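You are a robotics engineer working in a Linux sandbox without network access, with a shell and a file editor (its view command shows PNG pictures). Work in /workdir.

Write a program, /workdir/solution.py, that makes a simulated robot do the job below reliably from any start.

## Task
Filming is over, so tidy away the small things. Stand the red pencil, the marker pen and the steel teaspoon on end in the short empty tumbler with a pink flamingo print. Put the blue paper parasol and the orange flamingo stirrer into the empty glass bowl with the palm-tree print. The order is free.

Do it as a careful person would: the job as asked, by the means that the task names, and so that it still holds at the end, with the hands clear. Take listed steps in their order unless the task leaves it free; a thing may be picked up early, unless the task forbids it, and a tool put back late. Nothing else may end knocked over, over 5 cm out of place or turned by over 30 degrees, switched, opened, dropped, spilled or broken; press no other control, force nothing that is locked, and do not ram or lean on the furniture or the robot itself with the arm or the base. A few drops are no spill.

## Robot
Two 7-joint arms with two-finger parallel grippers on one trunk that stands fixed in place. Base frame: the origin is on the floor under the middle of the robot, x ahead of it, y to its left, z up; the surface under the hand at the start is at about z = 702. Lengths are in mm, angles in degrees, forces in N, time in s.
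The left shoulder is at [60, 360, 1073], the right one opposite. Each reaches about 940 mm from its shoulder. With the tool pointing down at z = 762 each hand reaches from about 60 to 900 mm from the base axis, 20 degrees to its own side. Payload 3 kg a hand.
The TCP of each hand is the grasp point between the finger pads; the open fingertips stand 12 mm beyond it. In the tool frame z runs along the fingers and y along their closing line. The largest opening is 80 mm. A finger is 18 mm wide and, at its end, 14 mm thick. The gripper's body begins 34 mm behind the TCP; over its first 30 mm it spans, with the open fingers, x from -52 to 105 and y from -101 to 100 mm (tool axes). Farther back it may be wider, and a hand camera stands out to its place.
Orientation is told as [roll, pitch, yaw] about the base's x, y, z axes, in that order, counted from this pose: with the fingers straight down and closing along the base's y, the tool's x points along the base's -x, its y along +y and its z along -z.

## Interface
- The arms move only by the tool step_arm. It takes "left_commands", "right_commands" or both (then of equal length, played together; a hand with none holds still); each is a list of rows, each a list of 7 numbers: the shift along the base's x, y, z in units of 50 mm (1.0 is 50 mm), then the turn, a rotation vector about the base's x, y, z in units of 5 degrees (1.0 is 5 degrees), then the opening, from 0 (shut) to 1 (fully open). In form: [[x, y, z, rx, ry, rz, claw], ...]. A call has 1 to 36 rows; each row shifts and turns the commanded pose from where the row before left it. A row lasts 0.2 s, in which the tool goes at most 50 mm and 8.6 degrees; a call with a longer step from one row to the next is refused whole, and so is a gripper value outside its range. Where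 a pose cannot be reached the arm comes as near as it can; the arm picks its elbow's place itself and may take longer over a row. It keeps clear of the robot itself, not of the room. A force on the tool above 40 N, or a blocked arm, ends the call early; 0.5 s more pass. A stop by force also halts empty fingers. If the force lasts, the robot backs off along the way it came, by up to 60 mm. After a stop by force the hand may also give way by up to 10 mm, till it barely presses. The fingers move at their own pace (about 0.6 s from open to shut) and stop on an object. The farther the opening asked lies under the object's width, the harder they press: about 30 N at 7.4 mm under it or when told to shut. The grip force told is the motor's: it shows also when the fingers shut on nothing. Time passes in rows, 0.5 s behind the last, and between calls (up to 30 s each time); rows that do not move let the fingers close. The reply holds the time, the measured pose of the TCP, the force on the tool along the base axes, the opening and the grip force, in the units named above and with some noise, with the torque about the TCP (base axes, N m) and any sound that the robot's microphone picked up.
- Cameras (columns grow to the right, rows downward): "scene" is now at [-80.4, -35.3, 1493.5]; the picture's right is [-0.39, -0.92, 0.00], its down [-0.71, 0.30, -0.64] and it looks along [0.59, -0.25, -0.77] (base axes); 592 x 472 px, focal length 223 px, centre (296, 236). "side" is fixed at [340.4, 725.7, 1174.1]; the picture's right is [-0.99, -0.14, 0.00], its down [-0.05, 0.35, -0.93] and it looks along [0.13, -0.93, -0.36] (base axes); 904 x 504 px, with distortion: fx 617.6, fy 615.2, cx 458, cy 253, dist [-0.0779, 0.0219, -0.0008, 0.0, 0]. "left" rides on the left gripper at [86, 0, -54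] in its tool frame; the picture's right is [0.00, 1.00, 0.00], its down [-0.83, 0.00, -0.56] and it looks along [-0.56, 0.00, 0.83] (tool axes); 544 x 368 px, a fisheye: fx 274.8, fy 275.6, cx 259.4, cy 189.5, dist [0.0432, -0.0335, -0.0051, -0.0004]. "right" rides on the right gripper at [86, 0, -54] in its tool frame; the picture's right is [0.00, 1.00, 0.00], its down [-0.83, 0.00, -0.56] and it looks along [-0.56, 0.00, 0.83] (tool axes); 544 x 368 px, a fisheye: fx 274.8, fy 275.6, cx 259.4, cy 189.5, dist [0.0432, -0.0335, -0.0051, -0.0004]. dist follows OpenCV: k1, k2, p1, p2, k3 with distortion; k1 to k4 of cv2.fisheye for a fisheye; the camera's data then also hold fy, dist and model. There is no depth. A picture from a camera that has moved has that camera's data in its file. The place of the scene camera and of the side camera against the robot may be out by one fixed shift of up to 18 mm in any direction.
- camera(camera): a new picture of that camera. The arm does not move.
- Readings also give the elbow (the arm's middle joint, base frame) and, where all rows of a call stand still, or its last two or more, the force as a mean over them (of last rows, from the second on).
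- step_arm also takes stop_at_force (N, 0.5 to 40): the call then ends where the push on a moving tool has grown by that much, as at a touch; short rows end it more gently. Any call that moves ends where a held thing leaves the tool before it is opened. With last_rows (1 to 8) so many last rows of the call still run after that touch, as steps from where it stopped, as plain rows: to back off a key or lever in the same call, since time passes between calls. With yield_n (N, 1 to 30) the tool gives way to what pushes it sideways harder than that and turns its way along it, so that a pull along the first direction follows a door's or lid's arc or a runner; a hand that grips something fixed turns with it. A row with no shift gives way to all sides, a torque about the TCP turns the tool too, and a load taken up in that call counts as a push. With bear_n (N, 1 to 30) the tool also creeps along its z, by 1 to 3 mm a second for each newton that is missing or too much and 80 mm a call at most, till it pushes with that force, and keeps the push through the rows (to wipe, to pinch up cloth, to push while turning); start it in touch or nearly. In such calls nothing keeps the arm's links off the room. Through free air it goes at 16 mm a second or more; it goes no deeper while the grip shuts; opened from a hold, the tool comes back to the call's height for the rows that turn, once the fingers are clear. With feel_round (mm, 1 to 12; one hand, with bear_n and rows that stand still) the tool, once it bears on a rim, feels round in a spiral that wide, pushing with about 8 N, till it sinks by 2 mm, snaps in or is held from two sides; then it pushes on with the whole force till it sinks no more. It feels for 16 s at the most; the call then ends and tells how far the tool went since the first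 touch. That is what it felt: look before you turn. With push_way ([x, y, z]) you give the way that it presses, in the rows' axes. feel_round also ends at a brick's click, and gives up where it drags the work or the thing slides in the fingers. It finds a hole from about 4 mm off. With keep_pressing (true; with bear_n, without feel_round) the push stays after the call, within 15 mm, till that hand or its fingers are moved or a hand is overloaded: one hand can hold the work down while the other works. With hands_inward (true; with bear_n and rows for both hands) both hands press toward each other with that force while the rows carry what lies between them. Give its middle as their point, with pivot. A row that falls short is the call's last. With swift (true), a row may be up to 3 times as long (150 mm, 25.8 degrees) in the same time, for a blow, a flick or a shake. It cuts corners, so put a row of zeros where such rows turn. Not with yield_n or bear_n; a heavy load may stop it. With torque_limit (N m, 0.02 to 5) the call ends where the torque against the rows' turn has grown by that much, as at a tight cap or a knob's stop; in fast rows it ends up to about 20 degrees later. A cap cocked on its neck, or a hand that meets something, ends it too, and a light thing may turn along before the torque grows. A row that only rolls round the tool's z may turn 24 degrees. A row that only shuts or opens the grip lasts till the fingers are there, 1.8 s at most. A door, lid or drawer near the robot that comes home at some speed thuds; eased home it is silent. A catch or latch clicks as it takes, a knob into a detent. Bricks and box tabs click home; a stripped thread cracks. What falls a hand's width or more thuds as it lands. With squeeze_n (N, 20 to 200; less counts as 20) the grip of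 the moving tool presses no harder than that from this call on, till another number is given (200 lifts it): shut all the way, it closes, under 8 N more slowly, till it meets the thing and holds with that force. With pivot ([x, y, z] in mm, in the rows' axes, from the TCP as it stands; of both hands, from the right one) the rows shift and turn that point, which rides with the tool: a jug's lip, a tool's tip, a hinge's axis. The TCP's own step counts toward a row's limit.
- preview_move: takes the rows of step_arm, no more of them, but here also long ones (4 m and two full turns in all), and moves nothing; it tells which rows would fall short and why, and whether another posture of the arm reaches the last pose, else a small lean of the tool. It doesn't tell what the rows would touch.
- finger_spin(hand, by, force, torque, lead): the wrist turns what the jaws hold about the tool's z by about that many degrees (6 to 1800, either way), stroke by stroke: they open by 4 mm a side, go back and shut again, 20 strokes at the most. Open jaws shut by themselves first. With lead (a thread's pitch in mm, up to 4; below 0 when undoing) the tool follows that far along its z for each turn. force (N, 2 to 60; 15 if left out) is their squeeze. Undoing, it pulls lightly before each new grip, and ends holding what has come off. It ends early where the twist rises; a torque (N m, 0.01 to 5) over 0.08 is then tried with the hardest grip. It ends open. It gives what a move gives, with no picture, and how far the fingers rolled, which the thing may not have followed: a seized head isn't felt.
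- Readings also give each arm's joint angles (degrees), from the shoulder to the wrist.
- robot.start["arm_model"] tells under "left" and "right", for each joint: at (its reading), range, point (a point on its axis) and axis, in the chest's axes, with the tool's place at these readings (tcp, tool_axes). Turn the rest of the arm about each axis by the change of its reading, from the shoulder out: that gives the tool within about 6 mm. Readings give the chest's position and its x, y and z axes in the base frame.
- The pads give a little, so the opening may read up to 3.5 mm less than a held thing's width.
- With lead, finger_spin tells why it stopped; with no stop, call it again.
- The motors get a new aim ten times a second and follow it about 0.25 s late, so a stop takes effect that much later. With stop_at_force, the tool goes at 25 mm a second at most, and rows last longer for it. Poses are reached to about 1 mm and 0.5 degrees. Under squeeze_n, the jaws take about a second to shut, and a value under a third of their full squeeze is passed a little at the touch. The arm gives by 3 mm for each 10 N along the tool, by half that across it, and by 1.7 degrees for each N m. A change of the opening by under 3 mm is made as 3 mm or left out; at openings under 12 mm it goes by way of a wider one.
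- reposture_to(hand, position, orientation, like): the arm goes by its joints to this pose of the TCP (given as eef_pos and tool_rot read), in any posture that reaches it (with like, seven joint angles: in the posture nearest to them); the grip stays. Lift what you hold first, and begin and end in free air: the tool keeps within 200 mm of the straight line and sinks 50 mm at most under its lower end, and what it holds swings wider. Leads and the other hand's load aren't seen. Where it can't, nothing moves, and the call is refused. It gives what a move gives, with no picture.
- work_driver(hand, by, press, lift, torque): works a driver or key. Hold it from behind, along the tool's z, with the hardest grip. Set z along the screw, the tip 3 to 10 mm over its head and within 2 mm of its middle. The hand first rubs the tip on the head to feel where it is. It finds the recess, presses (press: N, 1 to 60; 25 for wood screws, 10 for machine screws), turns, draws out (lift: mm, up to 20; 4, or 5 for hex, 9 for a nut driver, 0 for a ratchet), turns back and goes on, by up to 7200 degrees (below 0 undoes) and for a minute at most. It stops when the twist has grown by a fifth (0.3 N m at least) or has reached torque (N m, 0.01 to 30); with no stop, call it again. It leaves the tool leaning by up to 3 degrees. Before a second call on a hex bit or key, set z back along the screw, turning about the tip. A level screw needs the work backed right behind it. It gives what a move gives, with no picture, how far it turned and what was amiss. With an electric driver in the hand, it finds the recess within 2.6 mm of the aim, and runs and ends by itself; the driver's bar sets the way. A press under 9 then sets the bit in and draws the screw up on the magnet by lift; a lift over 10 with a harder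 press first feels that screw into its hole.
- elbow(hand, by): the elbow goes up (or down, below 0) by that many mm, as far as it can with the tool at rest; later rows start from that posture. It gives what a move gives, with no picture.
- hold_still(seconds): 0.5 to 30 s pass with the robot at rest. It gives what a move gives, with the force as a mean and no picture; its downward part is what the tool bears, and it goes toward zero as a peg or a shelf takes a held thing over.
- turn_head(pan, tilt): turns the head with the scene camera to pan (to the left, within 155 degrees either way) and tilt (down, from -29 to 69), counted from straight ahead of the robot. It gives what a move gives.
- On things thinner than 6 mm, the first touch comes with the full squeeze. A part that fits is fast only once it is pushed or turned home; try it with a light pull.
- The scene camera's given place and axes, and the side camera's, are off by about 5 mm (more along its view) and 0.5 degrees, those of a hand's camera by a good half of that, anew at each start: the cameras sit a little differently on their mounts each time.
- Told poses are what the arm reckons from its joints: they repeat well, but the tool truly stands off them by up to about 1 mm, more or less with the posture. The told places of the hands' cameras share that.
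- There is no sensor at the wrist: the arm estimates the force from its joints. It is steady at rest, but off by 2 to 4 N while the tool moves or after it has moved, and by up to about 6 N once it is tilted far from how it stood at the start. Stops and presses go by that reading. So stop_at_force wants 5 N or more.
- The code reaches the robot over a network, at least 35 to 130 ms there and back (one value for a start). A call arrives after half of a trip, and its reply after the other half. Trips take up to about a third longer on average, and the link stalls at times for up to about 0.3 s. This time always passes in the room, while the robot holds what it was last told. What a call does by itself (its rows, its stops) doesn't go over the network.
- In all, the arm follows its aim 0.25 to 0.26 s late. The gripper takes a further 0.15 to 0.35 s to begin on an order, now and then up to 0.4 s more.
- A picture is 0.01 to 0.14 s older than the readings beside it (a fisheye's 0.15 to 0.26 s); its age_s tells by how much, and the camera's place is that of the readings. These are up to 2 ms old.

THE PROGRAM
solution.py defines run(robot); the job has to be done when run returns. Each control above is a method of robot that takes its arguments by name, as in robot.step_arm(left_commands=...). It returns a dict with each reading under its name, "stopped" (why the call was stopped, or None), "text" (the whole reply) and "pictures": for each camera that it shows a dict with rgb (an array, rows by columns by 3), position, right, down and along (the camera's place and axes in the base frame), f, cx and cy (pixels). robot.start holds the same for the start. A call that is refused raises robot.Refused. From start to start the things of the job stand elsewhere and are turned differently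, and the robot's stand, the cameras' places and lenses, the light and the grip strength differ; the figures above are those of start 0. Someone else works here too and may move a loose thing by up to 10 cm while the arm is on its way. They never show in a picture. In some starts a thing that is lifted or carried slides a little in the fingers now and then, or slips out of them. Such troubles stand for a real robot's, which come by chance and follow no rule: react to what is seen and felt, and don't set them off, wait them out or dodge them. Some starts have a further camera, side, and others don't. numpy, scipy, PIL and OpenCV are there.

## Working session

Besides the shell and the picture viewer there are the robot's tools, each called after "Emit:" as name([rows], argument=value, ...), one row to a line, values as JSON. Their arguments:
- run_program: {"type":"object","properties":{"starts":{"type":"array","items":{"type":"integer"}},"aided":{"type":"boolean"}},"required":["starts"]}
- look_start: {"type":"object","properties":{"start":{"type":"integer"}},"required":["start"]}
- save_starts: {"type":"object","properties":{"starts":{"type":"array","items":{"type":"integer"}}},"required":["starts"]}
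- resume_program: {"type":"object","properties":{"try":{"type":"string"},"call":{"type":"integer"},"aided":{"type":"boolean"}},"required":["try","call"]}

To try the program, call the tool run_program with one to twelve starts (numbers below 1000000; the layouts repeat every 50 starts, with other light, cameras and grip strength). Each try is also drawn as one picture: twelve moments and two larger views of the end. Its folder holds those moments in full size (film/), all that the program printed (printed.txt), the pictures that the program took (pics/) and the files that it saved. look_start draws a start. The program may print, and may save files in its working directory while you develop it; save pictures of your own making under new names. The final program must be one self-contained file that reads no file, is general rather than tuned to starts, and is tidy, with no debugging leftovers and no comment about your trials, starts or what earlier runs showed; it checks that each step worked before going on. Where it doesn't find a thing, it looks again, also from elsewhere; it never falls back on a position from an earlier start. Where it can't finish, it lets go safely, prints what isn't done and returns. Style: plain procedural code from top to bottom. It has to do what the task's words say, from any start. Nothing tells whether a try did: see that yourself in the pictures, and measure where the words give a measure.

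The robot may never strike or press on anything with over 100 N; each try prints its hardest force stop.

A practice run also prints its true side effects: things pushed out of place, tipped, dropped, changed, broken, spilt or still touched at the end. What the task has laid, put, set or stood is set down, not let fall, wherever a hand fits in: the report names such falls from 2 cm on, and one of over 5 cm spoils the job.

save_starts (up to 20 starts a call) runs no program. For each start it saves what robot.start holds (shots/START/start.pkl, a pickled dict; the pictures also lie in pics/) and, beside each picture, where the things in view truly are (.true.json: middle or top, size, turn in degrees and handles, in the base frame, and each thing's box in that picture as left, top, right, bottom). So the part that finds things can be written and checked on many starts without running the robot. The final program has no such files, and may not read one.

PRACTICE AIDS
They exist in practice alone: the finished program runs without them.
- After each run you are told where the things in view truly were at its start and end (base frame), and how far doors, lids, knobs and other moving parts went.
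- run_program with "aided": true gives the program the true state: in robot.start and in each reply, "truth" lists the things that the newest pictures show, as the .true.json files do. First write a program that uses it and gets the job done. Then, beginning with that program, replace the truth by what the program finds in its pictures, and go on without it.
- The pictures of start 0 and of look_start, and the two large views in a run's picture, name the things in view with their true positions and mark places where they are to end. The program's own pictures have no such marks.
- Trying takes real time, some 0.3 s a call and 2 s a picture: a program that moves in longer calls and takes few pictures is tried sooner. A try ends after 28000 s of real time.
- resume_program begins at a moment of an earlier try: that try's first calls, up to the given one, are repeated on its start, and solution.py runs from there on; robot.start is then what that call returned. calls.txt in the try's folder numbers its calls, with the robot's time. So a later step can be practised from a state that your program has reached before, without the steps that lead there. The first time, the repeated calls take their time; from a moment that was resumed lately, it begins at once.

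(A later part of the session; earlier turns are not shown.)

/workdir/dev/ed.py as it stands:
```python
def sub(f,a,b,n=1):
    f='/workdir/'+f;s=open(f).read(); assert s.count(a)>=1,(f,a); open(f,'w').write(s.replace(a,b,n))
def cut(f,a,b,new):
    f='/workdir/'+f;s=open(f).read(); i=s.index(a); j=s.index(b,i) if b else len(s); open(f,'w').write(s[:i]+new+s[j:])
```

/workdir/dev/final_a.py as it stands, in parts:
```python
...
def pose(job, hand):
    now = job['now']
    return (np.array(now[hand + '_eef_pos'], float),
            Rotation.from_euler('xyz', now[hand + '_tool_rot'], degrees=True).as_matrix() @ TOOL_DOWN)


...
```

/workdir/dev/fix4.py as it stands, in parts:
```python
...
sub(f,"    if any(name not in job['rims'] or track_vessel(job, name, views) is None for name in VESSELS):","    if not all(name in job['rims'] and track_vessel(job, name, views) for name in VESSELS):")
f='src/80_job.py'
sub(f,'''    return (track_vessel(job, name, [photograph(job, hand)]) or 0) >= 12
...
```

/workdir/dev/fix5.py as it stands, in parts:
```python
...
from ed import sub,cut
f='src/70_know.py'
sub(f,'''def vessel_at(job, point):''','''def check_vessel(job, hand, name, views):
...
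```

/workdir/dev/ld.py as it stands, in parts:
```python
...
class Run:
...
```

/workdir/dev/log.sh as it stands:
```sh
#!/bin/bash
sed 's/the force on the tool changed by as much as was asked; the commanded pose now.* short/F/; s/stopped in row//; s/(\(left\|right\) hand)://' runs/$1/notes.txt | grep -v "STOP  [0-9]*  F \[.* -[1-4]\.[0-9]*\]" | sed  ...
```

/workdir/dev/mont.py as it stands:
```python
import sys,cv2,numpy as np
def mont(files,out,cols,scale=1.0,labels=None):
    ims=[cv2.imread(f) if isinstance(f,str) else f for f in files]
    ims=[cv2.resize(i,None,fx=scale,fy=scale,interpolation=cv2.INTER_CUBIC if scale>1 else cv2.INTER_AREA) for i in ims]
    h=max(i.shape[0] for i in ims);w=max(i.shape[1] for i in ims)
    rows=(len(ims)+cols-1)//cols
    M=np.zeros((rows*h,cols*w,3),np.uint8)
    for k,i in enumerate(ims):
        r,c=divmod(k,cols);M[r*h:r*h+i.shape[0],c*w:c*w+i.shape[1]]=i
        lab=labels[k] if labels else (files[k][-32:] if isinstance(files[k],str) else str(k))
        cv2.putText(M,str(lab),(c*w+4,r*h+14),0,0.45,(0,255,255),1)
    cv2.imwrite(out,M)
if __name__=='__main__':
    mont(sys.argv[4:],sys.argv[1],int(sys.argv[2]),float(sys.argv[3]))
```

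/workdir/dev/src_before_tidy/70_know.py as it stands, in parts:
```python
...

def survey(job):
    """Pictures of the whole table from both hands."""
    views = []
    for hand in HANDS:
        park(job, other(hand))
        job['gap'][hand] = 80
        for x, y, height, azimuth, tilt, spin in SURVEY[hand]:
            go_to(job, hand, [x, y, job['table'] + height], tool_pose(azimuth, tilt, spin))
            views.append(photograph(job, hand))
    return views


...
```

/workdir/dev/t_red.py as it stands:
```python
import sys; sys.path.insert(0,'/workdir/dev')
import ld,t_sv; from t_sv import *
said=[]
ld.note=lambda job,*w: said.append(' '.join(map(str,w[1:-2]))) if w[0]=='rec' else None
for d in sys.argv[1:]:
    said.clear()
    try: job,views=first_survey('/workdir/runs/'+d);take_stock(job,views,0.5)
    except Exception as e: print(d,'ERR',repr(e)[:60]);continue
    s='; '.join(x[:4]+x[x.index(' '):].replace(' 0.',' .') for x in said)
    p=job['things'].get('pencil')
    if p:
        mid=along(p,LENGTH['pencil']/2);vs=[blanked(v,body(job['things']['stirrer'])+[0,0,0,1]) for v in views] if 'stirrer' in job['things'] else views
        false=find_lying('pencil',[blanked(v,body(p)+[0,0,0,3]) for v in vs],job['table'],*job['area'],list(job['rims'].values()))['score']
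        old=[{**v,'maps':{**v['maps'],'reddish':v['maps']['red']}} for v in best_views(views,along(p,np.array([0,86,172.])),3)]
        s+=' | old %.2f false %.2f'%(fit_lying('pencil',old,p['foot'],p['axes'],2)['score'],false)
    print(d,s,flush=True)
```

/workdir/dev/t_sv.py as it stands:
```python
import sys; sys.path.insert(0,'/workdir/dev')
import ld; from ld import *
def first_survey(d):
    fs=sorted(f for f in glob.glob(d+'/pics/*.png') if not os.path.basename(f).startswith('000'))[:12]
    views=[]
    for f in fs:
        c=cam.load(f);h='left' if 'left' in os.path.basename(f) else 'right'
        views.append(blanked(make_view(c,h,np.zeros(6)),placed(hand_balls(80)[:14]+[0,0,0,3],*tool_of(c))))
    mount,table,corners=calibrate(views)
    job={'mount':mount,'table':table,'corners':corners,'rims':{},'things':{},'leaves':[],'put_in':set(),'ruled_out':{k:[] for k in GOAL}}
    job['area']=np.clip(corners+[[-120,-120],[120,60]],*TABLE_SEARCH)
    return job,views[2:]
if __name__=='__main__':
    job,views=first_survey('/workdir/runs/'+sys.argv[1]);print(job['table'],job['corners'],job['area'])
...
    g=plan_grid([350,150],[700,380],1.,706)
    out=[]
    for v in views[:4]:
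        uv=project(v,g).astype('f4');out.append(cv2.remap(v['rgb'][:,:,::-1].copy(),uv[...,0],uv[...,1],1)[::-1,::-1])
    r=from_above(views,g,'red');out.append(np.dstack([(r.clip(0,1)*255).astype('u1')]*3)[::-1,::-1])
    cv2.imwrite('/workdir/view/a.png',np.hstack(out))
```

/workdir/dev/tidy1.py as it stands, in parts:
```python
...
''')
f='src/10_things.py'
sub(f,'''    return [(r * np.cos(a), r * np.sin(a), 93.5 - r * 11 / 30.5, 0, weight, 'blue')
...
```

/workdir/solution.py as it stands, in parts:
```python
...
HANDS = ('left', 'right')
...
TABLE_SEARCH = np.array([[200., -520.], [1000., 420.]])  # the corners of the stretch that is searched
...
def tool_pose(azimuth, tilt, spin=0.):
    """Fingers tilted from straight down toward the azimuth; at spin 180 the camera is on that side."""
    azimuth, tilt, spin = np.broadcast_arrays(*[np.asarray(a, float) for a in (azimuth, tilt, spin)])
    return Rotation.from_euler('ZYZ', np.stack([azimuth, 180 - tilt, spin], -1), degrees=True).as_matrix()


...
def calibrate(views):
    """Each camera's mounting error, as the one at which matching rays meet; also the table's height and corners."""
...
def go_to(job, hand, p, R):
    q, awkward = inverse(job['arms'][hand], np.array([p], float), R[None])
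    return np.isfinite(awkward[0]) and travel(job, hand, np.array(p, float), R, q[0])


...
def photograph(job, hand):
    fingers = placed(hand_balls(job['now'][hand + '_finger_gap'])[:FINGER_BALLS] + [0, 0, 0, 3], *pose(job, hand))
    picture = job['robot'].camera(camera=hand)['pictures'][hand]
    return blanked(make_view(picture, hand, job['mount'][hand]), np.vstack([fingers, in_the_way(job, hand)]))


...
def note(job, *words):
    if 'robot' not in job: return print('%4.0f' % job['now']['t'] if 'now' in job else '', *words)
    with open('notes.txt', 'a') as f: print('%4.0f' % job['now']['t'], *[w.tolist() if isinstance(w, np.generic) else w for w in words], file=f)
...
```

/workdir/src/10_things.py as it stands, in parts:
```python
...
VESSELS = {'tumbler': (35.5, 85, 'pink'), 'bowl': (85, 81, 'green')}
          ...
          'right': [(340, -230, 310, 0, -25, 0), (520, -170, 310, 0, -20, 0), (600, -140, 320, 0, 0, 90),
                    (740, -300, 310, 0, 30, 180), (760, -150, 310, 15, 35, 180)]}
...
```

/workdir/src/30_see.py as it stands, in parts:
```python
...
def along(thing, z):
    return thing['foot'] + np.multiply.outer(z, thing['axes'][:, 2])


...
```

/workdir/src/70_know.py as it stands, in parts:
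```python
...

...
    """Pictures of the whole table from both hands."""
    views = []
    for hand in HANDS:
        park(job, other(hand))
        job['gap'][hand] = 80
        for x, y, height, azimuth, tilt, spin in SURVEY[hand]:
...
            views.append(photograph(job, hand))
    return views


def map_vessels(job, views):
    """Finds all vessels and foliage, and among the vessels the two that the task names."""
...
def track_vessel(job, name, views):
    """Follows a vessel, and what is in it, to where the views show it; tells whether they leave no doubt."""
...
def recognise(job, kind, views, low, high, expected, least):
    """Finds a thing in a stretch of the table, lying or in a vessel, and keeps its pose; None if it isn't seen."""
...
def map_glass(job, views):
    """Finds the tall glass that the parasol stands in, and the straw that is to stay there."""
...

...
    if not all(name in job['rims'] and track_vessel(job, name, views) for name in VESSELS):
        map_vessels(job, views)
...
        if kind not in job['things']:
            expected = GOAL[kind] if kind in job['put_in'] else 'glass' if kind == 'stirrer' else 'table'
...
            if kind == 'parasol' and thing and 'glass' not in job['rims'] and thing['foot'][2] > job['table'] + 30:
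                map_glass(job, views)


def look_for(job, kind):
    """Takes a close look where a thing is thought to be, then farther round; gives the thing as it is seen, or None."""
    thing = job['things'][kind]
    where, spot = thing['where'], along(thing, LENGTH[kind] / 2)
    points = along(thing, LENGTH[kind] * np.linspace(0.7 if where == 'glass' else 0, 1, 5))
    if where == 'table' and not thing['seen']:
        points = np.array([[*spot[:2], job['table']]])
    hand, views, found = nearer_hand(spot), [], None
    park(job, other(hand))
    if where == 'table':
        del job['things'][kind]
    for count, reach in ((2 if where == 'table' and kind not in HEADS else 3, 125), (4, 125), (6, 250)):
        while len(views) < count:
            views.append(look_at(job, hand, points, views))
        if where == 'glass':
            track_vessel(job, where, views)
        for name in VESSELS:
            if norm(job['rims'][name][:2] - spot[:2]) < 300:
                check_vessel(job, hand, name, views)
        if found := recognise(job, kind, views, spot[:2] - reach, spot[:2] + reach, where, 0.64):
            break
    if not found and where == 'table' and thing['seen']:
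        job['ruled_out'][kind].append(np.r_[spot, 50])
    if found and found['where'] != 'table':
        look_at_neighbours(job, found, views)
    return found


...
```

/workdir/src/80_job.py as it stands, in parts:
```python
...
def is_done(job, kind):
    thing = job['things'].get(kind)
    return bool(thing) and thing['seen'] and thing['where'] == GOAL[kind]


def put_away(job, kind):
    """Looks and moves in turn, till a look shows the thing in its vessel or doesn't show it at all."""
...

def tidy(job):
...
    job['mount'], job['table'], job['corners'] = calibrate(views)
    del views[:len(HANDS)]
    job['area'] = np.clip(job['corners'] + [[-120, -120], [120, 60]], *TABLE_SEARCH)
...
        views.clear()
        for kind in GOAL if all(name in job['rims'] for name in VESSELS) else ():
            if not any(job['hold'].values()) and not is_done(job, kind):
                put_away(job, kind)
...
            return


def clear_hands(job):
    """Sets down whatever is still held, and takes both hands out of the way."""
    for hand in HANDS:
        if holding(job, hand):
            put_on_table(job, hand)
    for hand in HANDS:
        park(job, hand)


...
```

```bash
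cd /workdir && python3 - <<'EOF'
import sys; sys.path.insert(0,'dev')
from ed import *
sub('src/10_things.py',"""                    (740, -300, 310, 0, 30, 180), (760, -150, 310, 15, 35, 180)]}""","""                    (740, -300, 310, 0, 30, 180), (760, -150, 310, 15, 35, 180)]}
SURVEY_ASIDE = (0, 0), (-50, 70), (-20, -70), (-90, 0)  # each further survey looks from other places""")
sub('src/70_know.py','''def survey(job):
    """Pictures of the whole table from both hands."""''','''def survey(job, aside):
    """Pictures of the whole table from both hands."""''')
sub('src/70_know.py',"go_to(job, hand, [x, y, job['table'] + height], tool_pose(azimuth, tilt, spin))","go_to(job, hand, [x + aside[0], y + aside[1], job['table'] + height], tool_pose(azimuth, tilt, spin))")
cut('src/70_know.py','def take_stock(','def look_for(','''def take_stock(job, views, least):
    """Finds the vessels, and every thing whose place isn't known. Only a close look can show a thing as put away."""
    if not all(name in job['rims'] and track_vessel(job, name, views) for name in VESSELS):
        map_vessels(job, views)
    for kind in ('parasol', 'marker', 'pencil', 'stirrer', 'teaspoon'):
        if kind not in job['things']:
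            expected = GOAL[kind] if kind in job['put_in'] else 'glass' if kind == 'stirrer' else 'table'
            thing = recognise(job, kind, views, *job['area'], expected, least + 0.1 * (expected != 'table'))
            if thing and thing['where'] == GOAL[kind]:
                thing['seen'] = False
            if kind == 'parasol' and thing and 'glass' not in job['rims'] and thing['foot'][2] > job['table'] + 30:
                map_glass(job, views)


''')
cut('src/80_job.py','def tidy(','def clear_hands(','''def tidy(job):
    """Surveys and puts away in turn; after the first survey, even a faint likeness earns a close look."""
    views = [photograph(job, hand) for hand in HANDS] + survey(job, SURVEY_ASIDE[0])
    job['mount'], job['table'], job['corners'] = calibrate(views)
    del views[:len(HANDS)]
    job['area'] = np.clip(job['corners'] + [[-120, -120], [120, 60]], *TABLE_SEARCH)
    for number, aside in enumerate(SURVEY_ASIDE):
        take_stock(job, views or survey(job, aside), 0.25 if number else 0.5)
        views.clear()
        for kind in GOAL if all(name in job['rims'] for name in VESSELS) else ():
            if not any(job['hold'].values()) and not is_done(job, kind):
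                put_away(job, kind)
        if all(is_done(job, kind) for kind in GOAL) or any(job['hold'].values()):
            return


''')
EOF
sed -i 's/take_stock(job,views)/take_stock(job,views,0.5)/' dev/t_sv.py dev/t_red.py
python3 dev/build.py && python3 dev/lint.py && cat >> solution.py <<'EOF'

_take, _round = take_stock, [0]
def take_stock(job, views, least):
    _take(job, views, least)
    _round[0] += 1
    if _round[0] <= _skip[0]:
        job['things'].pop('pencil', None)
        note(job, 'TEST forgot pencil')
_skip, _run2 = [0], run
def run(robot):
    _skip[0] = 3 if robot.start['truth'] and any(abs(x['centre'][1] - 266) < 2 and x['name'] == 'pencil' for x in robot.start['truth']) else 0
    _run2(robot)
EOF
python3 dev/t_sv.py 024_start1421
```

```text
1570 lines
undefined {'_Robot'}
702.0 [[ 316.22 -252.19]
 [ 915.7   286.6 ]] [[ 200.   -372.19]
 [1000.    346.6 ]]
 rec parasol tab 0.58 [869.  18. 828.] [-0.39 -0.07  0.92]
 glass [880.   18.1 863.6  29. ]
 rec straw gla 0.87 [890.  14. 825.] [0.31 0.02 0.95]
 rec marker tum 0.09 bow 0.27 tab 0.92 [269. -62. 711.] [ 0.99 -0.1   0.  ]
 rec pencil tum 0.04 bow 0.04 tab 0.96 [645. 122. 706.] [-0.91  0.41  0.  ]
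 rec stirrer tum 0.01 bow 0.01 gla 0.43 tab 0.13 tab 0.17 [895.  33. 809.] [-0.06  0.16  0.99]
 rec teaspoon tum 0.23 bow 0.45 tab 0.63 [676. 241. 709.] [-0.87 -0.49  0.  ]
```

Emit:
run_program(starts=[30,1421,3112,3235,3333,3439], aided=true)

```text
start 30: the program ran to its end; ended at 754 s after 260 calls; force stops 1, the hardest at 40 N; side effects: none; picture: runs/030_start30/film.png
truly, at the start (base frame, mm): pencil middle [503.0, 266.0, 706.0], turned 169.0 degrees; flamingo tumbler middle [730.0, 35.0, 745.0], turned 158.0 degrees; marker pen middle [389.0, 112.0, 711.0], turned -126.0 degrees; teaspoon middle [720.0, 207.0, 709.0], turned 136.0 degrees; paper cocktail parasol middle [871.0, 19.0, 830.0], turned -85.0 degrees; medium palm-print bowl middle [579.0, -169.0, 742.0], turned -23.0 degrees; flamingo stirrer middle [888.0, 29.0, 808.0], turned -89.0 degrees; small palm-print bowl middle [310.0, -180.0, 738.0], turned -90.0 degrees; palm-print tumbler middle [470.0, -350.0, 745.0], turned -90.0 degrees; small flamingo bowl middle [330.0, -340.0, 738.0], turned -90.0 degrees
truly, at the end (base frame, mm): pencil middle [734.0, 20.0, 793.0], turned 38.0 degrees; flamingo tumbler middle [730.0, 35.0, 745.0], turned 158.0 degrees; marker pen middle [722.0, 16.0, 777.0], turned 106.0 degrees; teaspoon middle [733.0, 19.0, 768.0], turned 86.0 degrees; paper cocktail parasol middle [578.0, -166.0, 725.0], turned -37.0 degrees; medium palm-print bowl middle [579.0, -169.0, 742.0], turned -23.0 degrees; flamingo stirrer middle [544.0, -159.0, 759.0], turned 167.0 degrees; flour scoop middle [380.0, -570.0, 723.0], turned -90.0 degrees; small nursery pot middle [545.0, -520.0, 744.0], turned -90.0 degrees; wooden spoon middle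 [250.0, -570.0, 710.0], turned -90.0 degrees; small flamingo bowl middle [330.0, -340.0, 738.0], turned -90.0 degrees; palm-print tumbler middle [470.0, -350.0, 745.0], turned -90.0 degrees; potted tradescantia middle [316.0, -862.0, 863.0], turned -90.0 degrees; kitchen scale tare button middle [499.0, -780.0, 721.0], slid to -0.0 (shut 0.0, open 2.0)
truly, parts that move: kitchen scale tare button slides from 0 (shut) to 2 (open) mm: -0 at the start, -0 to -0 on the way, -0 at the end; left table drawer slides from 0 (shut) to 300 (open) mm: 0 at the start, 0 to 0 on the way, 0 at the end; pull-out reading board slides from 0 (shut) to 150 (open) mm: 150 at the start, 150 to 150 on the way, 150 at the end
All put away.

start 1421: the program ran to its end; ended at 616 s after 196 calls; force stops 0; side effects: none; picture: runs/030_start1421/film.png
truly, at the start (base frame, mm): pencil middle [647.0, 122.0, 706.0], turned -24.0 degrees; flamingo tumbler middle [597.0, -85.0, 745.0], turned 170.0 degrees; marker pen middle [270.0, -62.0, 711.0], turned 174.0 degrees; teaspoon middle [677.0, 242.0, 709.0], turned 30.0 degrees; paper cocktail parasol middle [871.0, 19.0, 830.0], turned -85.0 degrees; medium palm-print bowl middle [625.0, -275.0, 742.0], turned -85.0 degrees; flamingo stirrer middle [888.0, 29.0, 808.0], turned -89.0 degrees; palm-print tumbler middle [470.0, -350.0, 745.0], turned -90.0 degrees; spotted paper straw middle [892.0, 15.0, 825.0], turned -88.0 degrees; small palm-print bowl middle [310.0, -180.0, 738.0], turned -90.0 degrees; tall flamingo glass middle [879.0, 20.0, 782.0], turned -90.0 degrees
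truly, at the end (base frame, mm): pencil middle [579.0, -98.0, 787.0], turned 0.0 degrees; flamingo tumbler middle [597.0, -85.0, 745.0], turned 170.0 degrees; marker pen middle [589.0, -72.0, 772.0], turned 97.0 degrees; teaspoon middle [576.0, -86.0, 771.0], turned 45.0 degrees; paper cocktail parasol middle [605.0, -269.0, 750.0], turned -93.0 degrees; medium palm-print bowl middle [625.0, -275.0, 742.0], turned -85.0 degrees; flamingo stirrer middle [609.0, -243.0, 758.0], turned 126.0 degrees; flour scoop middle [380.0, -570.0, 723.0], turned -90.0 degrees; small nursery pot middle [545.0, -520.0, 744.0], turned -90.0 degrees; wooden spoon middle [250.0, -570.0, 710.0], turned -90.0 degrees; small flamingo bowl middle [330.0, -340.0, 738.0], turned -90.0 degrees; palm-print tumbler middle [470.0, -350.0, 745.0], turned -90.0 degrees; potted tradescantia middle [316.0, -862.0, 863.0], turned -90.0 degrees; kitchen scale tare button middle [499.0, -780.0, 721.0], slid to -0.0 (shut 0.0, open 2.0)
truly, parts that move: kitchen scale tare button slides from 0 (shut) to 2 (open) mm: -0 at the start, -0 to -0 on the way, -0 at the end; left table drawer slides from 0 (shut) to 300 (open) mm: 0 at the start, 0 to 0 on the way, 0 at the end; pull-out reading board slides from 0 (shut) to 150 (open) mm: 150 at the start, 150 to 150 on the way, 150 at the end
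All put away.

start 3112: the program ran to its end; ended at 582 s after 195 calls; force stops 0; side effects: none; picture: runs/030_start3112/film.png
truly, at the start (base frame, mm): pencil middle [437.0, 277.0, 706.0], turned 170.0 degrees; flamingo tumbler middle [518.0, 130.0, 745.0], turned -55.0 degrees; marker pen middle [392.0, 89.0, 711.0], turned -131.0 degrees; teaspoon middle [686.0, 144.0, 709.0], turned 149.0 degrees; paper cocktail parasol middle [871.0, 69.0, 830.0], turned -85.0 degrees; medium palm-print bowl middle [554.0, -111.0, 742.0], turned 9.0 degrees; flamingo stirrer middle [888.0, 79.0, 808.0], turned -89.0 degrees; big palm-print bowl middle [850.0, -156.0, 758.0], turned -90.0 degrees; potted climbing plant middle [740.0, -420.0, 815.0], turned -90.0 degrees; palm-print tumbler middle [470.0, -300.0, 745.0], turned -90.0 degrees; spotted paper straw middle [892.0, 65.0, 825.0], turned -88.0 degrees; flamingo tumbler middle [929.0, -310.0, 745.0], turned -90.0 degrees; small nursery pot middle [545.0, -470.0, 744.0], turned -90.0 degrees; tall flamingo glass middle [879.0, 70.0, 782.0], turned -90.0 degrees; small flamingo bowl middle [330.0, -290.0, 738.0], turned -90.0 degrees
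truly, at the end (base frame, mm): pencil middle [515.0, 156.0, 784.0], turned 116.0 degrees; flamingo tumbler middle [518.0, 130.0, 745.0], turned -55.0 degrees; marker pen middle [500.0, 122.0, 775.0], turned 157.0 degrees; teaspoon middle [500.0, 135.0, 769.0], turned 13.0 degrees; paper cocktail parasol middle [549.0, -108.0, 725.0], turned 131.0 degrees; medium palm-print bowl middle [554.0, -111.0, 742.0], turned 9.0 degrees; flamingo stirrer middle [523.0, -93.0, 759.0], turned 153.0 degrees; flour scoop middle [380.0, -520.0, 723.0], turned -90.0 degrees; small nursery pot middle [545.0, -470.0, 744.0], turned -90.0 degrees; wooden spoon middle [250.0, -520.0, 710.0], turned -90.0 degrees; potted tradescantia middle [316.0, -812.0, 863.0], turned -90.0 degrees; kitchen scale tare button middle [499.0, -730.0, 721.0], slid to -0.0 (shut 0.0, open 2.0); kitchen scale middle [585.0, -675.0, 711.0], turned -90.0 degrees; palm-print tumbler middle [470.0, -300.0, 745.0], turned -90.0 degrees; small flamingo bowl middle [330.0, -290.0, 738.0], turned -90.0 degrees
truly, parts that move: kitchen scale tare button slides from 0 (shut) to 2 (open) mm: -0 at the start, -0 to -0 on the way, -0 at the end; left table drawer slides from 0 (shut) to 300 (open) mm: 0 at the start, 0 to 0 on the way, 0 at the end; pull-out reading board slides from 0 (shut) to 150 (open) mm: 150 at the start, 150 to 150 on the way, 150 at the end
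All put away.

start 3235: the program ran to its end; ended at 588 s after 192 calls; force stops 0; side effects: none; picture: runs/030_start3235/film.png
truly, at the start (base frame, mm): pencil middle [424.0, 176.0, 706.0], turned -19.0 degrees; flamingo tumbler middle [692.0, -11.0, 745.0], turned -59.0 degrees; marker pen middle [538.0, -89.0, 711.0], turned -71.0 degrees; teaspoon middle [604.0, 130.0, 709.0], turned 6.0 degrees; paper cocktail parasol middle [871.0, 19.0, 830.0], turned -85.0 degrees; medium palm-print bowl middle [625.0, -275.0, 742.0], turned -85.0 degrees; flamingo stirrer middle [888.0, 29.0, 808.0], turned -89.0 degrees; palm-print tumbler middle [470.0, -350.0, 745.0], turned -90.0 degrees; small palm-print bowl middle [310.0, -180.0, 738.0], turned -90.0 degrees; small flamingo bowl middle [330.0, -340.0, 738.0], turned -90.0 degrees; spotted paper straw middle [892.0, 15.0, 825.0], turned -88.0 degrees; potted climbing plant middle [740.0, -470.0, 815.0], turned -90.0 degrees; tall flamingo glass middle [879.0, 20.0, 782.0], turned -90.0 degrees
truly, at the end (base frame, mm): pencil middle [705.0, -30.0, 786.0], turned -76.0 degrees; flamingo tumbler middle [692.0, -11.0, 745.0], turned -59.0 degrees; marker pen middle [671.0, -1.0, 778.0], turned -56.0 degrees; teaspoon middle [684.0, 3.0, 767.0], turned -63.0 degrees; paper cocktail parasol middle [622.0, -278.0, 725.0], turned -140.0 degrees; medium palm-print bowl middle [625.0, -275.0, 742.0], turned -85.0 degrees; flamingo stirrer middle [597.0, -273.0, 769.0], turned 132.0 degrees; flour scoop middle [380.0, -570.0, 723.0], turned -90.0 degrees; small nursery pot middle [545.0, -520.0, 744.0], turned -90.0 degrees; wooden spoon middle [250.0, -570.0, 710.0], turned -90.0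 degrees; small flamingo bowl middle [330.0, -340.0, 738.0], turned -90.0 degrees; palm-print tumbler middle [470.0, -350.0, 745.0], turned -90.0 degrees; potted tradescantia middle [316.0, -862.0, 863.0], turned -90.0 degrees; kitchen scale tare button middle [499.0, -780.0, 721.0], slid to -0.0 (shut 0.0, open 2.0)
truly, parts that move: kitchen scale tare button slides from 0 (shut) to 2 (open) mm: -0 at the start, -0 to -0 on the way, -0 at the end; left table drawer slides from 0 (shut) to 300 (open) mm: 0 at the start, 0 to 0 on the way, 0 at the end; pull-out reading board slides from 0 (shut) to 150 (open) mm: 150 at the start, 150 to 150 on the way, 150 at the end
All put away.

start 3333: the program ran to its end; ended at 588 s after 192 calls; force stops 0; side effects: none; picture: runs/030_start3333/film.png
truly, at the start (base frame, mm): pencil middle [314.0, 281.0, 706.0], turned 153.0 degrees; flamingo tumbler middle [544.0, 31.0, 745.0], turned 72.0 degrees; marker pen middle [407.0, 141.0, 711.0], turned -148.0 degrees; teaspoon middle [800.0, 314.0, 709.0], turned -35.0 degrees; paper cocktail parasol middle [871.0, 119.0, 830.0], turned -85.0 degrees; medium palm-print bowl middle [625.0, -175.0, 742.0], turned -85.0 degrees; flamingo stirrer middle [888.0, 129.0, 808.0], turned -89.0 degrees; palm-print tumbler middle [470.0, -250.0, 745.0], turned -90.0 degrees; potted climbing plant middle [740.0, -370.0, 815.0], turned -90.0 degrees; small flamingo bowl middle [330.0, -240.0, 738.0], turned -90.0 degrees; small nursery pot middle [545.0, -420.0, 744.0], turned -90.0 degrees; small palm-print bowl middle [310.0, -80.0, 738.0], turned -90.0 degrees; big palm-print bowl middle [850.0, -106.0, 758.0], turned -90.0 degrees
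truly, at the end (base frame, mm): pencil middle [568.0, 19.0, 783.0], turned 127.0 degrees; flamingo tumbler middle [544.0, 31.0, 745.0], turned 72.0 degrees; marker pen middle [547.0, 12.0, 774.0], turned 55.0 degrees; teaspoon middle [532.0, 44.0, 769.0], turned -80.0 degrees; paper cocktail parasol middle [622.0, -180.0, 725.0], turned -138.0 degrees; medium palm-print bowl middle [625.0, -175.0, 742.0], turned -85.0 degrees; flamingo stirrer middle [636.0, -141.0, 758.0], turned 80.0 degrees; potted tradescantia middle [316.0, -762.0, 863.0], turned -90.0 degrees; flour scoop middle [380.0, -470.0, 723.0], turned -90.0 degrees; kitchen scale tare button middle [499.0, -680.0, 721.0], slid to -0.0 (shut 0.0, open 2.0); wooden spoon middle [250.0, -470.0, 710.0], turned -90.0 degrees; small nursery pot middle [545.0, -420.0, 744.0], turned -90.0 degrees; kitchen scale middle [585.0, -625.0, 711.0], turned -90.0 degrees
truly, parts that move: kitchen scale tare button slides from 0 (shut) to 2 (open) mm: -0 at the start, -0 to -0 on the way, -0 at the end; left table drawer slides from 0 (shut) to 300 (open) mm: 0 at the start, 0 to 0 on the way, 0 at the end; pull-out reading board slides from 0 (shut) to 150 (open) mm: 150 at the start, 150 to 150 on the way, 150 at the end
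All put away.

start 3439: the program ran to its end; ended at 2309 s after 728 calls; force stops 1, the hardest at 40 N; side effects: empty tumbler tipped; empty tumbler was pushed out of place; picture: runs/030_start3439/film.png
truly, at the start (base frame, mm): pencil middle [347.0, 160.0, 706.0], turned 2.0 degrees; flamingo tumbler middle [517.0, -31.0, 745.0], turned 91.0 degrees; marker pen middle [650.0, -142.0, 711.0], turned 166.0 degrees; teaspoon middle [697.0, 210.0, 709.0], turned -3.0 degrees; paper cocktail parasol middle [871.0, 19.0, 830.0], turned -85.0 degrees; medium palm-print bowl middle [625.0, -275.0, 742.0], turned -85.0 degrees; flamingo stirrer middle [888.0, 29.0, 808.0], turned -89.0 degrees; palm-print tumbler middle [470.0, -350.0, 745.0], turned -90.0 degrees; potted climbing plant middle [740.0, -470.0, 815.0], turned -90.0 degrees; big palm-print bowl middle [850.0, -206.0, 758.0], turned -90.0 degrees; small nursery pot middle [545.0, -520.0, 744.0], turned -90.0 degrees; small flamingo bowl middle [330.0, -340.0, 738.0], turned -90.0 degrees; small palm-print bowl middle [310.0, -180.0, 738.0], turned -90.0 degrees
truly, at the end (base frame, mm): pencil middle [382.0, 162.0, 706.0], turned 30.0 degrees; flamingo tumbler middle [446.0, -44.0, 735.0], turned 102.0 degrees; marker pen middle [580.0, 79.0, 711.0], turned -30.0 degrees; teaspoon middle [408.0, -54.0, 711.0], turned 11.0 degrees; paper cocktail parasol middle [607.0, -290.0, 725.0], turned -122.0 degrees; medium palm-print bowl middle [609.0, -286.0, 742.0], turned -68.0 degrees; flamingo stirrer middle [592.0, -262.0, 766.0], turned 150.0 degrees; flour scoop middle [380.0, -570.0, 723.0], turned -90.0 degrees; small nursery pot middle [545.0, -520.0, 744.0],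 turned -90.0 degrees; wooden spoon middle [250.0, -570.0, 710.0], turned -90.0 degrees; small flamingo bowl middle [330.0, -340.0, 738.0], turned -90.0 degrees; palm-print tumbler middle [470.0, -350.0, 745.0], turned -90.0 degrees; potted tradescantia middle [316.0, -862.0, 863.0], turned -90.0 degrees; kitchen scale tare button middle [499.0, -780.0, 721.0], slid to -0.0 (shut 0.0, open 2.0)
truly, parts that move: kitchen scale tare button slides from 0 (shut) to 2 (open) mm: -0 at the start, -0 to -0 on the way, -0 at the end; left table drawer slides from 0 (shut) to 300 (open) mm: 0 at the start, 0 to 0 on the way, 0 at the end; pull-out reading board slides from 0 (shut) to 150 (open) mm: 150 at the start, 150 to 150 on the way, 150 at the end
Not done: the parasol is not seen in the bowl, the stirrer is not seen in the bowl, the teaspoon is not seen in the tumbler, the marker is not seen in the tumbler, the pencil is not seen in the tumbler
```

```bash
cd /workdir && bash dev/log.sh 030_start3439 | awk '$1>=280 && $1<=760' | cut -c1-125 | head -90
```

```text
 297 rec stirrer bow 0.83 tab 0.34 [ 615. -249.  767.] [-0.51  0.8   0.33]
 297 rec parasol bow 0.61 [ 624. -279.  726.] [-0.72  0.6   0.34]
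 317 rec teaspoon tab 0.85 [696. 209. 709.] [-1.    0.05  0.  ]
 317 PLAN teaspoon left tumbler cost 0.76 total 3.18 z 90 tilt 25 flip 1 gap 27
 340 grip teaspoon 6.6 for 7.0 [-0.3  0.1  0.7]
 343 place teaspoon cost 2.4 tilt 49 az -165 change 99
 354 hold teaspoon 0.56 0.56 by 5.0 gap 6.3
 361 lowered, short 1.1
 383 track bowl 0.12 [-3.   4.6] 1
 387 rec teaspoon tum 0.63 tab 0.39 [503. -35. 767.] [-0.55 -0.22  0.81]
 411 rec marker tum 0.27 bow 0.24 tab 0.85 [ 650. -145.  711.] [ 0.97 -0.24  0.  ]
 411 PLAN marker right tumbler cost 12 total 14.6 z 20 tilt -12 flip -1 gap 65
 437 grip marker 16.4 for 18.0 [-0.6 -0.2 -0.5]
 440 place marker cost 2.6 tilt 62 az 180 change 99
 450 hold marker 0.14 0.61 by 111.0 gap 16.8
 450 place marker cost 1.5 tilt 39 az -162 change 16
 463 hold marker 0.68 0.74 by 13.0 gap 16.8
 471 lowered, short 0.9
 514 track tumbler 0.14 [-32.9 -60.8] 1
 518 track tumbler 0.09 [-51.6   2.7] 2
 524 checked tumbler 3
 524 track bowl 0.12 [-17.   -9.2] 2
 528 track bowl 0.26 [-16.9 -13. ] 1
 537 track bowl 0.29 [-17.  -12.8] 2
 537 checked bowl 2
 537 rec marker tum 0.10 tab 0.92 [ 408. -162.  711.] [-0.47  0.88  0.  ]
 537 PLAN marker right tumbler cost 8.1 total 10.7 z 20 tilt -12 flip -1 gap 47
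 569 grip marker 16.8 for 18.0 [ 0.3 -0.1  0.5]
 572 place marker cost 2.6 tilt 61 az 179 change 99
 586 track tumbler 0.1 [-43.2  25.7] 1
 586 track tumbler 0.1 [-43.2  25.7] 1
 597 track tumbler 0.09 [-92.8 -17.2] 1
 608 track tumbler 0.06 [ 44.8 -74.4] 1
 608 look left cost 13.5
 613 track tumbler 0.09 [-43.9  24.5] 1
 653 track tumbler 0.11 [35.2 55.5] 0
 656 track tumbler 0.11 [-46.9  59.3] 0
 666 checked tumbler 3
 666 rec marker tum 0.15 tab 0.94 [620.  81. 711.] [-0.86  0.51  0.  ]
 666 PLAN marker right tumbler cost 0.304 total 2.29 z 118 tilt 25 flip 1 gap 38
 700 grip marker 16.1 for 18.0 [0.4 0.6 0.3]
 703 place marker cost 2.0 tilt 55 az -180 change 99
 713 track tumbler 0.1 [-43.5  25.5] 1
 713 track tumbler 0.1 [-43.5  25.5] 1
 717 track tumbler 0.06 [ 75.  -42.9] 1
 726 track tumbler 0.1 [-80.  -25.1] 1
 726 look left cost 14.0
 741 track tumbler 0.13 [18.9 20.5] 1
```

View /workdir/runs/030_start3439/film.png

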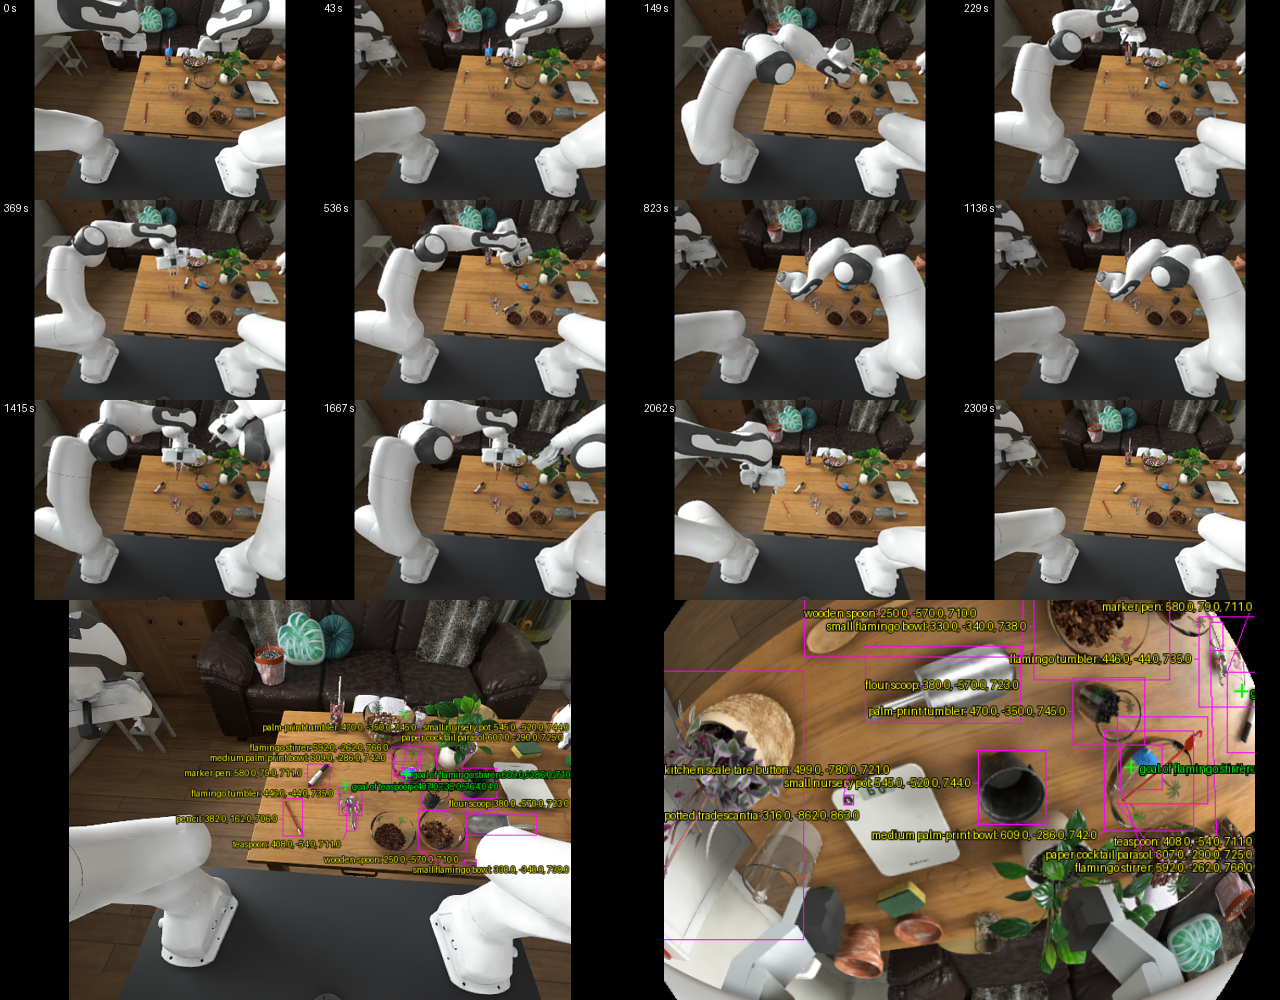

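```bash
cd /workdir && python3 - <<'EOF'
import sys; sys.path.insert(0,'dev')
from ld import *
r=Run('030_start3439')
pics=[]
for e in r.log:
    if 'job' in e and 405<e['job']['now']['t']<515 and e['name'] in('pick_up','check_hold','let_go','still_there'):
        j=e['job'];h=j['hold']['right'];p,R=pose(j,'right');print(e['name'],j['now']['t'],'pic',e['pic'],'tcp',p,'z',R[:,2],'y',R[:,1])
        if h: print('   believed mid',p+R@along(h,67.5),'way',R@h['axes'][:,2],'hold',h['foot'],h['axes'][:,2])
        if e['name']=='pick_up': pl=e['args'][1];print({k:pl[k] for k in('p','skew','tilt','gap','z')},pl['R'][:,1],pl['hold']['foot'],pl['hold']['axes'][:,2])
        if e['name']=='let_go': print('   place',e['args'][1]['end'],e['args'][1]['after'],j['rims']['tumbler'])
        pics.append(e['pic'])
for i in range(min(pics),max(pics)+4):
    t=r.truth[i];print(i,os.path.basename(r.files[i-1]),[(n[:8],t[n]['centre'],t[n]['yaw'],t[n].get('tilt'),t[n].get('foot_top_z')) for n in('marker pen','flamingo tumbler','medium palm-print bowl') if n in t])
EOF
```

```text
pick_up 411.4 pic 44 tcp [ 681.4 -131.5  878.1] z [-0.32 -0.12 -0.94] y [ 0.34 -0.94  0.  ]
{'p': array([ 602.89, -129.44,  722.06]), 'skew': np.float64(-40.0), 'tilt': np.float64(-12.0), 'gap': np.float64(65.0), 'z': np.float64(20.0)} [-0.8  -0.58  0.13] [-20.13   1.57   7.5 ] [ 0.98 -0.    0.21]
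still_there 419.6 pic 44 tcp [ 598.3 -109.4  778.8] z [ 0.08 -0.33 -0.94] y [-0.8  -0.58  0.13]
check_hold 449.6 pic 47 tcp [511.  -42.5 951.2] z [-0.88  0.   -0.47] y [ 0.   -1.   -0.01]
   believed mid [513.59 -43.7  900.57] way [ 0.28  0.01 -0.96] hold [-20.13   1.57   7.5 ] [ 0.98 -0.    0.21]
check_hold 462.9 pic 49 tcp [549.  -31.6 965.3] z [-0.6  -0.19 -0.77] y [ 0.19 -0.98  0.1 ]
   believed mid [527.09 -43.54 900.5 ] way [-0.24 -0.14 -0.96] hold [-4.69  1.17  3.92] [0.4  0.   0.91]
let_go 471.2 pic 50 tcp [547.7 -29.6 840.8] z [-0.61 -0.19 -0.77] y [ 0.19 -0.98  0.09]
   believed mid [525.51 -41.05 776.  ] way [-0.24 -0.14 -0.96] hold [-4.69  1.17  3.92] [0.4  0.   0.91]
   place [510.15 -51.21 710.85] [30.2   9.45 38.71] [517.14 -33.32 787.    35.5 ]
44 163_right.png [('marker p', [650.0, -142.0, 711.0], 166.0, 0, [702.0, 720.0]), ('flamingo', [517.0, -31.0, 745.0], 91.0, 0, [702.0, 787.0]), ('medium p', [625.0, -275.0, 742.0], -85.0, 0, [702.0, 783.0])]
45 166_right.png [('marker p', [650.0, -142.0, 711.0], 166.0, 0, [702.0, 720.0]), ('flamingo', [517.0, -31.0, 745.0], 91.0, 0, [702.0, 787.0]), ('medium p', [625.0, -275.0, 742.0], -85.0, 0, [702.0, 783.0])]
46 181_left.png [('marker p', [462.0, -36.0, 902.0], -9.0, 90, [846.0, 959.0]), ('flamingo', [517.0, -31.0, 745.0], 91.0, 0, [702.0, 787.0]), ('medium p', [609.0, -286.0, 742.0], -68.0, 0, [702.0, 783.0])]
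47 182_right.png [('marker p', [462.0, -36.0, 902.0], -9.0, 90, [846.0, 959.0]), ('flamingo', [517.0, -31.0, 745.0], 91.0, 0, [702.0, 787.0]), ('medium p', [609.0, -286.0, 742.0], -68.0, 0, [702.0, 783.0])]
48 186_left.png [('marker p', [524.0, -37.0, 901.0], 11.0, 87, [833.0, 968.0]), ('flamingo', [517.0, -31.0, 745.0], 91.0, 0, [702.0, 787.0]), ('medium p', [609.0, -286.0, 742.0], -68.0, 0, [702.0, 783.0])]
49 187_right.png [('marker p', [524.0, -37.0, 901.0], 11.0, 87, [833.0, 968.0]), ('flamingo', [517.0, -31.0, 745.0], 91.0, 0, [702.0, 787.0]), ('medium p', [609.0, -286.0, 742.0], -68.0, 0, [702.0, 783.0])]
50 192_left.png [('marker p', [485.0, -44.0, 813.0], 12.0, 70, [778.0, 847.0]), ('flamingo', [487.0, -38.0, 753.0], 94.0, 36, [693.0, 812.0]), ('medium p', [609.0, -286.0, 742.0], -68.0, 0, [702.0, 783.0])]
51 198_left.png [('marker p', [407.0, -163.0, 712.0], -61.0, 72, [699.0, 725.0]), ('flamingo', [446.0, -44.0, 735.0], 102.0, 86, [693.0, 778.0]), ('medium p', [609.0, -286.0, 742.0], -68.0, 0, [702.0, 783.0])]
52 202_left.png [('marker p', [407.0, -163.0, 712.0], -61.0, 72, [699.0, 725.0]), ('flamingo', [446.0, -44.0, 735.0], 102.0, 86, [693.0, 778.0]), ('medium p', [609.0, -286.0, 742.0], -68.0, 0, [702.0, 783.0])]
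53 204_left.png [('marker p', [407.0, -163.0, 712.0], -61.0, 72, [699.0, 725.0]), ('flamingo', [446.0, -44.0, 735.0], 102.0, 86, [693.0, 778.0]), ('medium p', [609.0, -286.0, 742.0], -68.0, 0, [702.0, 783.0])]
```

```bash
cd /workdir && python3 - <<'EOF'
import cv2,numpy as np
d='runs/030_start3439/pics/'
im=[cv2.imread(d+f) for f in('166_right.png','181_left.png','182_right.png','186_left.png','187_right.png','192_left.png')]
im=[cv2.resize(i[:,40:500],None,fx=1.0,fy=1.0) for i in im]
cv2.imwrite('view/a.png',np.vstack([np.hstack(im[:3]),np.hstack(im[3:])]))
EOF
cat src/40_arms* | sed -n '/^def hand_balls/,$p'
```

```text
def hand_balls(gap):
    """The hand as balls (x, y, z, radius) in the tool's axes; the fingers' balls come first."""
    finger = [(0, 7, 3, 10), (0, 11, -12, 12), (0, 16, -26, 13)] + [(x, y, 9.5, 3) for x in (-7, 7) for y in (2, 12)]
    return np.array([(x, side * (gap / 2 + y), z, radius) for side in (-1, 1) for x, y, z, radius in finger]
                    + [(x, y, -46, 13) for x in (-10, 10) for y in range(-88, 89, 16)]
                    + [(0, y, -76, 32) for y in range(-69, 70, 23)]
                    + [(-36, 0, -56, 20), (-36, 0, -72, 20), (86, 0, -61, 24), (60, 0, -82, 18), (40, 0, -92, 16),
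                       (0, 0, -130, 55), (0, 0, -170, 50), (0, 0, -207, 50)]
                    + [(*(60 * direction(a)[:2]), -128, 25) for a in range(0, 360, 45)], float)


def thing_balls(kind):
    shape = np.array(THINGS[kind]['shape'], float)
    z = np.linspace(shape[0, 0], shape[-1, 0], int(LENGTH[kind] / 6))
    balls = [(0, 0, height, np.interp(height, *shape.T)) for height in z]
    if kind == 'parasol':
        balls += [(*(r * direction(a)[:2]), 93 - r / 3, 4) for r in (10, 20, 30) for a in range(0, 360, 450 // r)]
    return np.array(balls)


def placed(balls, p, R):
    """Balls given in the axes R at p, in the base frame; p and R may be rows."""
    centres = np.asarray(p)[..., None, :] + balls[:, :3] @ np.swapaxes(R, -1, -2)
    return np.concatenate([centres, np.broadcast_to(balls[:, 3:], centres.shape[:-1] + (1,))], -1)


def body(thing):
    """A thing's balls where it is."""
    return placed(thing_balls(thing['kind']), thing['foot'], thing['axes'])


def link_balls(arm, q):
    """The forearm, which bulges to the inner side of the wrist, as balls."""
    _, _, points, axes = forward(arm, q)
    inward = -np.sign(arm['point'][0, 1]) * axes[:, 5]
    wrist, back = points[:, 4], unit(axes[:, 4] * dot(points[:, 3] - points[:, 4], axes[:, 4])[:, None])
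    balls = [(points[:, 3] + share * (wrist - points[:, 3]), 65) for share in np.linspace(0, 1, 7)]
    balls += [(wrist + up * back + aside * inward, radius)
              for up, aside, radius in ((0, 85, 60), (60, 85, 48), (120, 70, 46), (180, 35, 55), (240, 0, 60))]
    return np.stack([np.c_[centres, np.full(len(q), radius)] for centres, radius in balls], 1)


def gaps_to(balls, others):
    distance, nearest = cKDTree(others[:, :3]).query(balls[..., :3], distance_upper_bound=220)
    return np.minimum(distance - np.append(others[:, 3], 0)[nearest], 150) - balls[..., 3]


def room(job, balls, without=None, on_table=0):
    """For each row of balls, its least gap to anything known; the first on_table balls may touch the table."""
    x, y, z, radius = np.moveaxis(balls, -1, 0)
    gaps = z - job['table'] - radius
    gaps[..., :on_table] = 100
    for beside, top in ((x - PLATFORM[0], PLATFORM[1]), (y - UNSURVEYED[0], job['table'] + UNSURVEYED[1])):
        gaps = np.minimum(gaps, np.hypot(beside.clip(0), (z - top).clip(0)) - radius)
    for name, rim in job['rims'].items():
        beside = norm(balls[..., :2] - rim[:2]) - wall_radius(rim, job['table'], z)
        beside = np.abs(beside + 1.5) - 1.5 if name in OPEN_VESSELS else beside
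        gaps = np.minimum(gaps, np.hypot(beside.clip(0), (z - rim[2]).clip(0)) - radius)
    others = [body(thing) for kind, thing in job['things'].items() if kind != without]
    for group in others + [job['leaves']]:
        if len(group):
            gaps = np.minimum(gaps, gaps_to(balls, group))
    return gaps.min(-1)


def tightness(gap, least=2., scale=9.):
    """A cost that grows as a gap shrinks, and is infinite under the least gap."""
    return np.where(gap < least, np.inf, 4 * np.exp(-(gap - least).clip(0) / scale))
```

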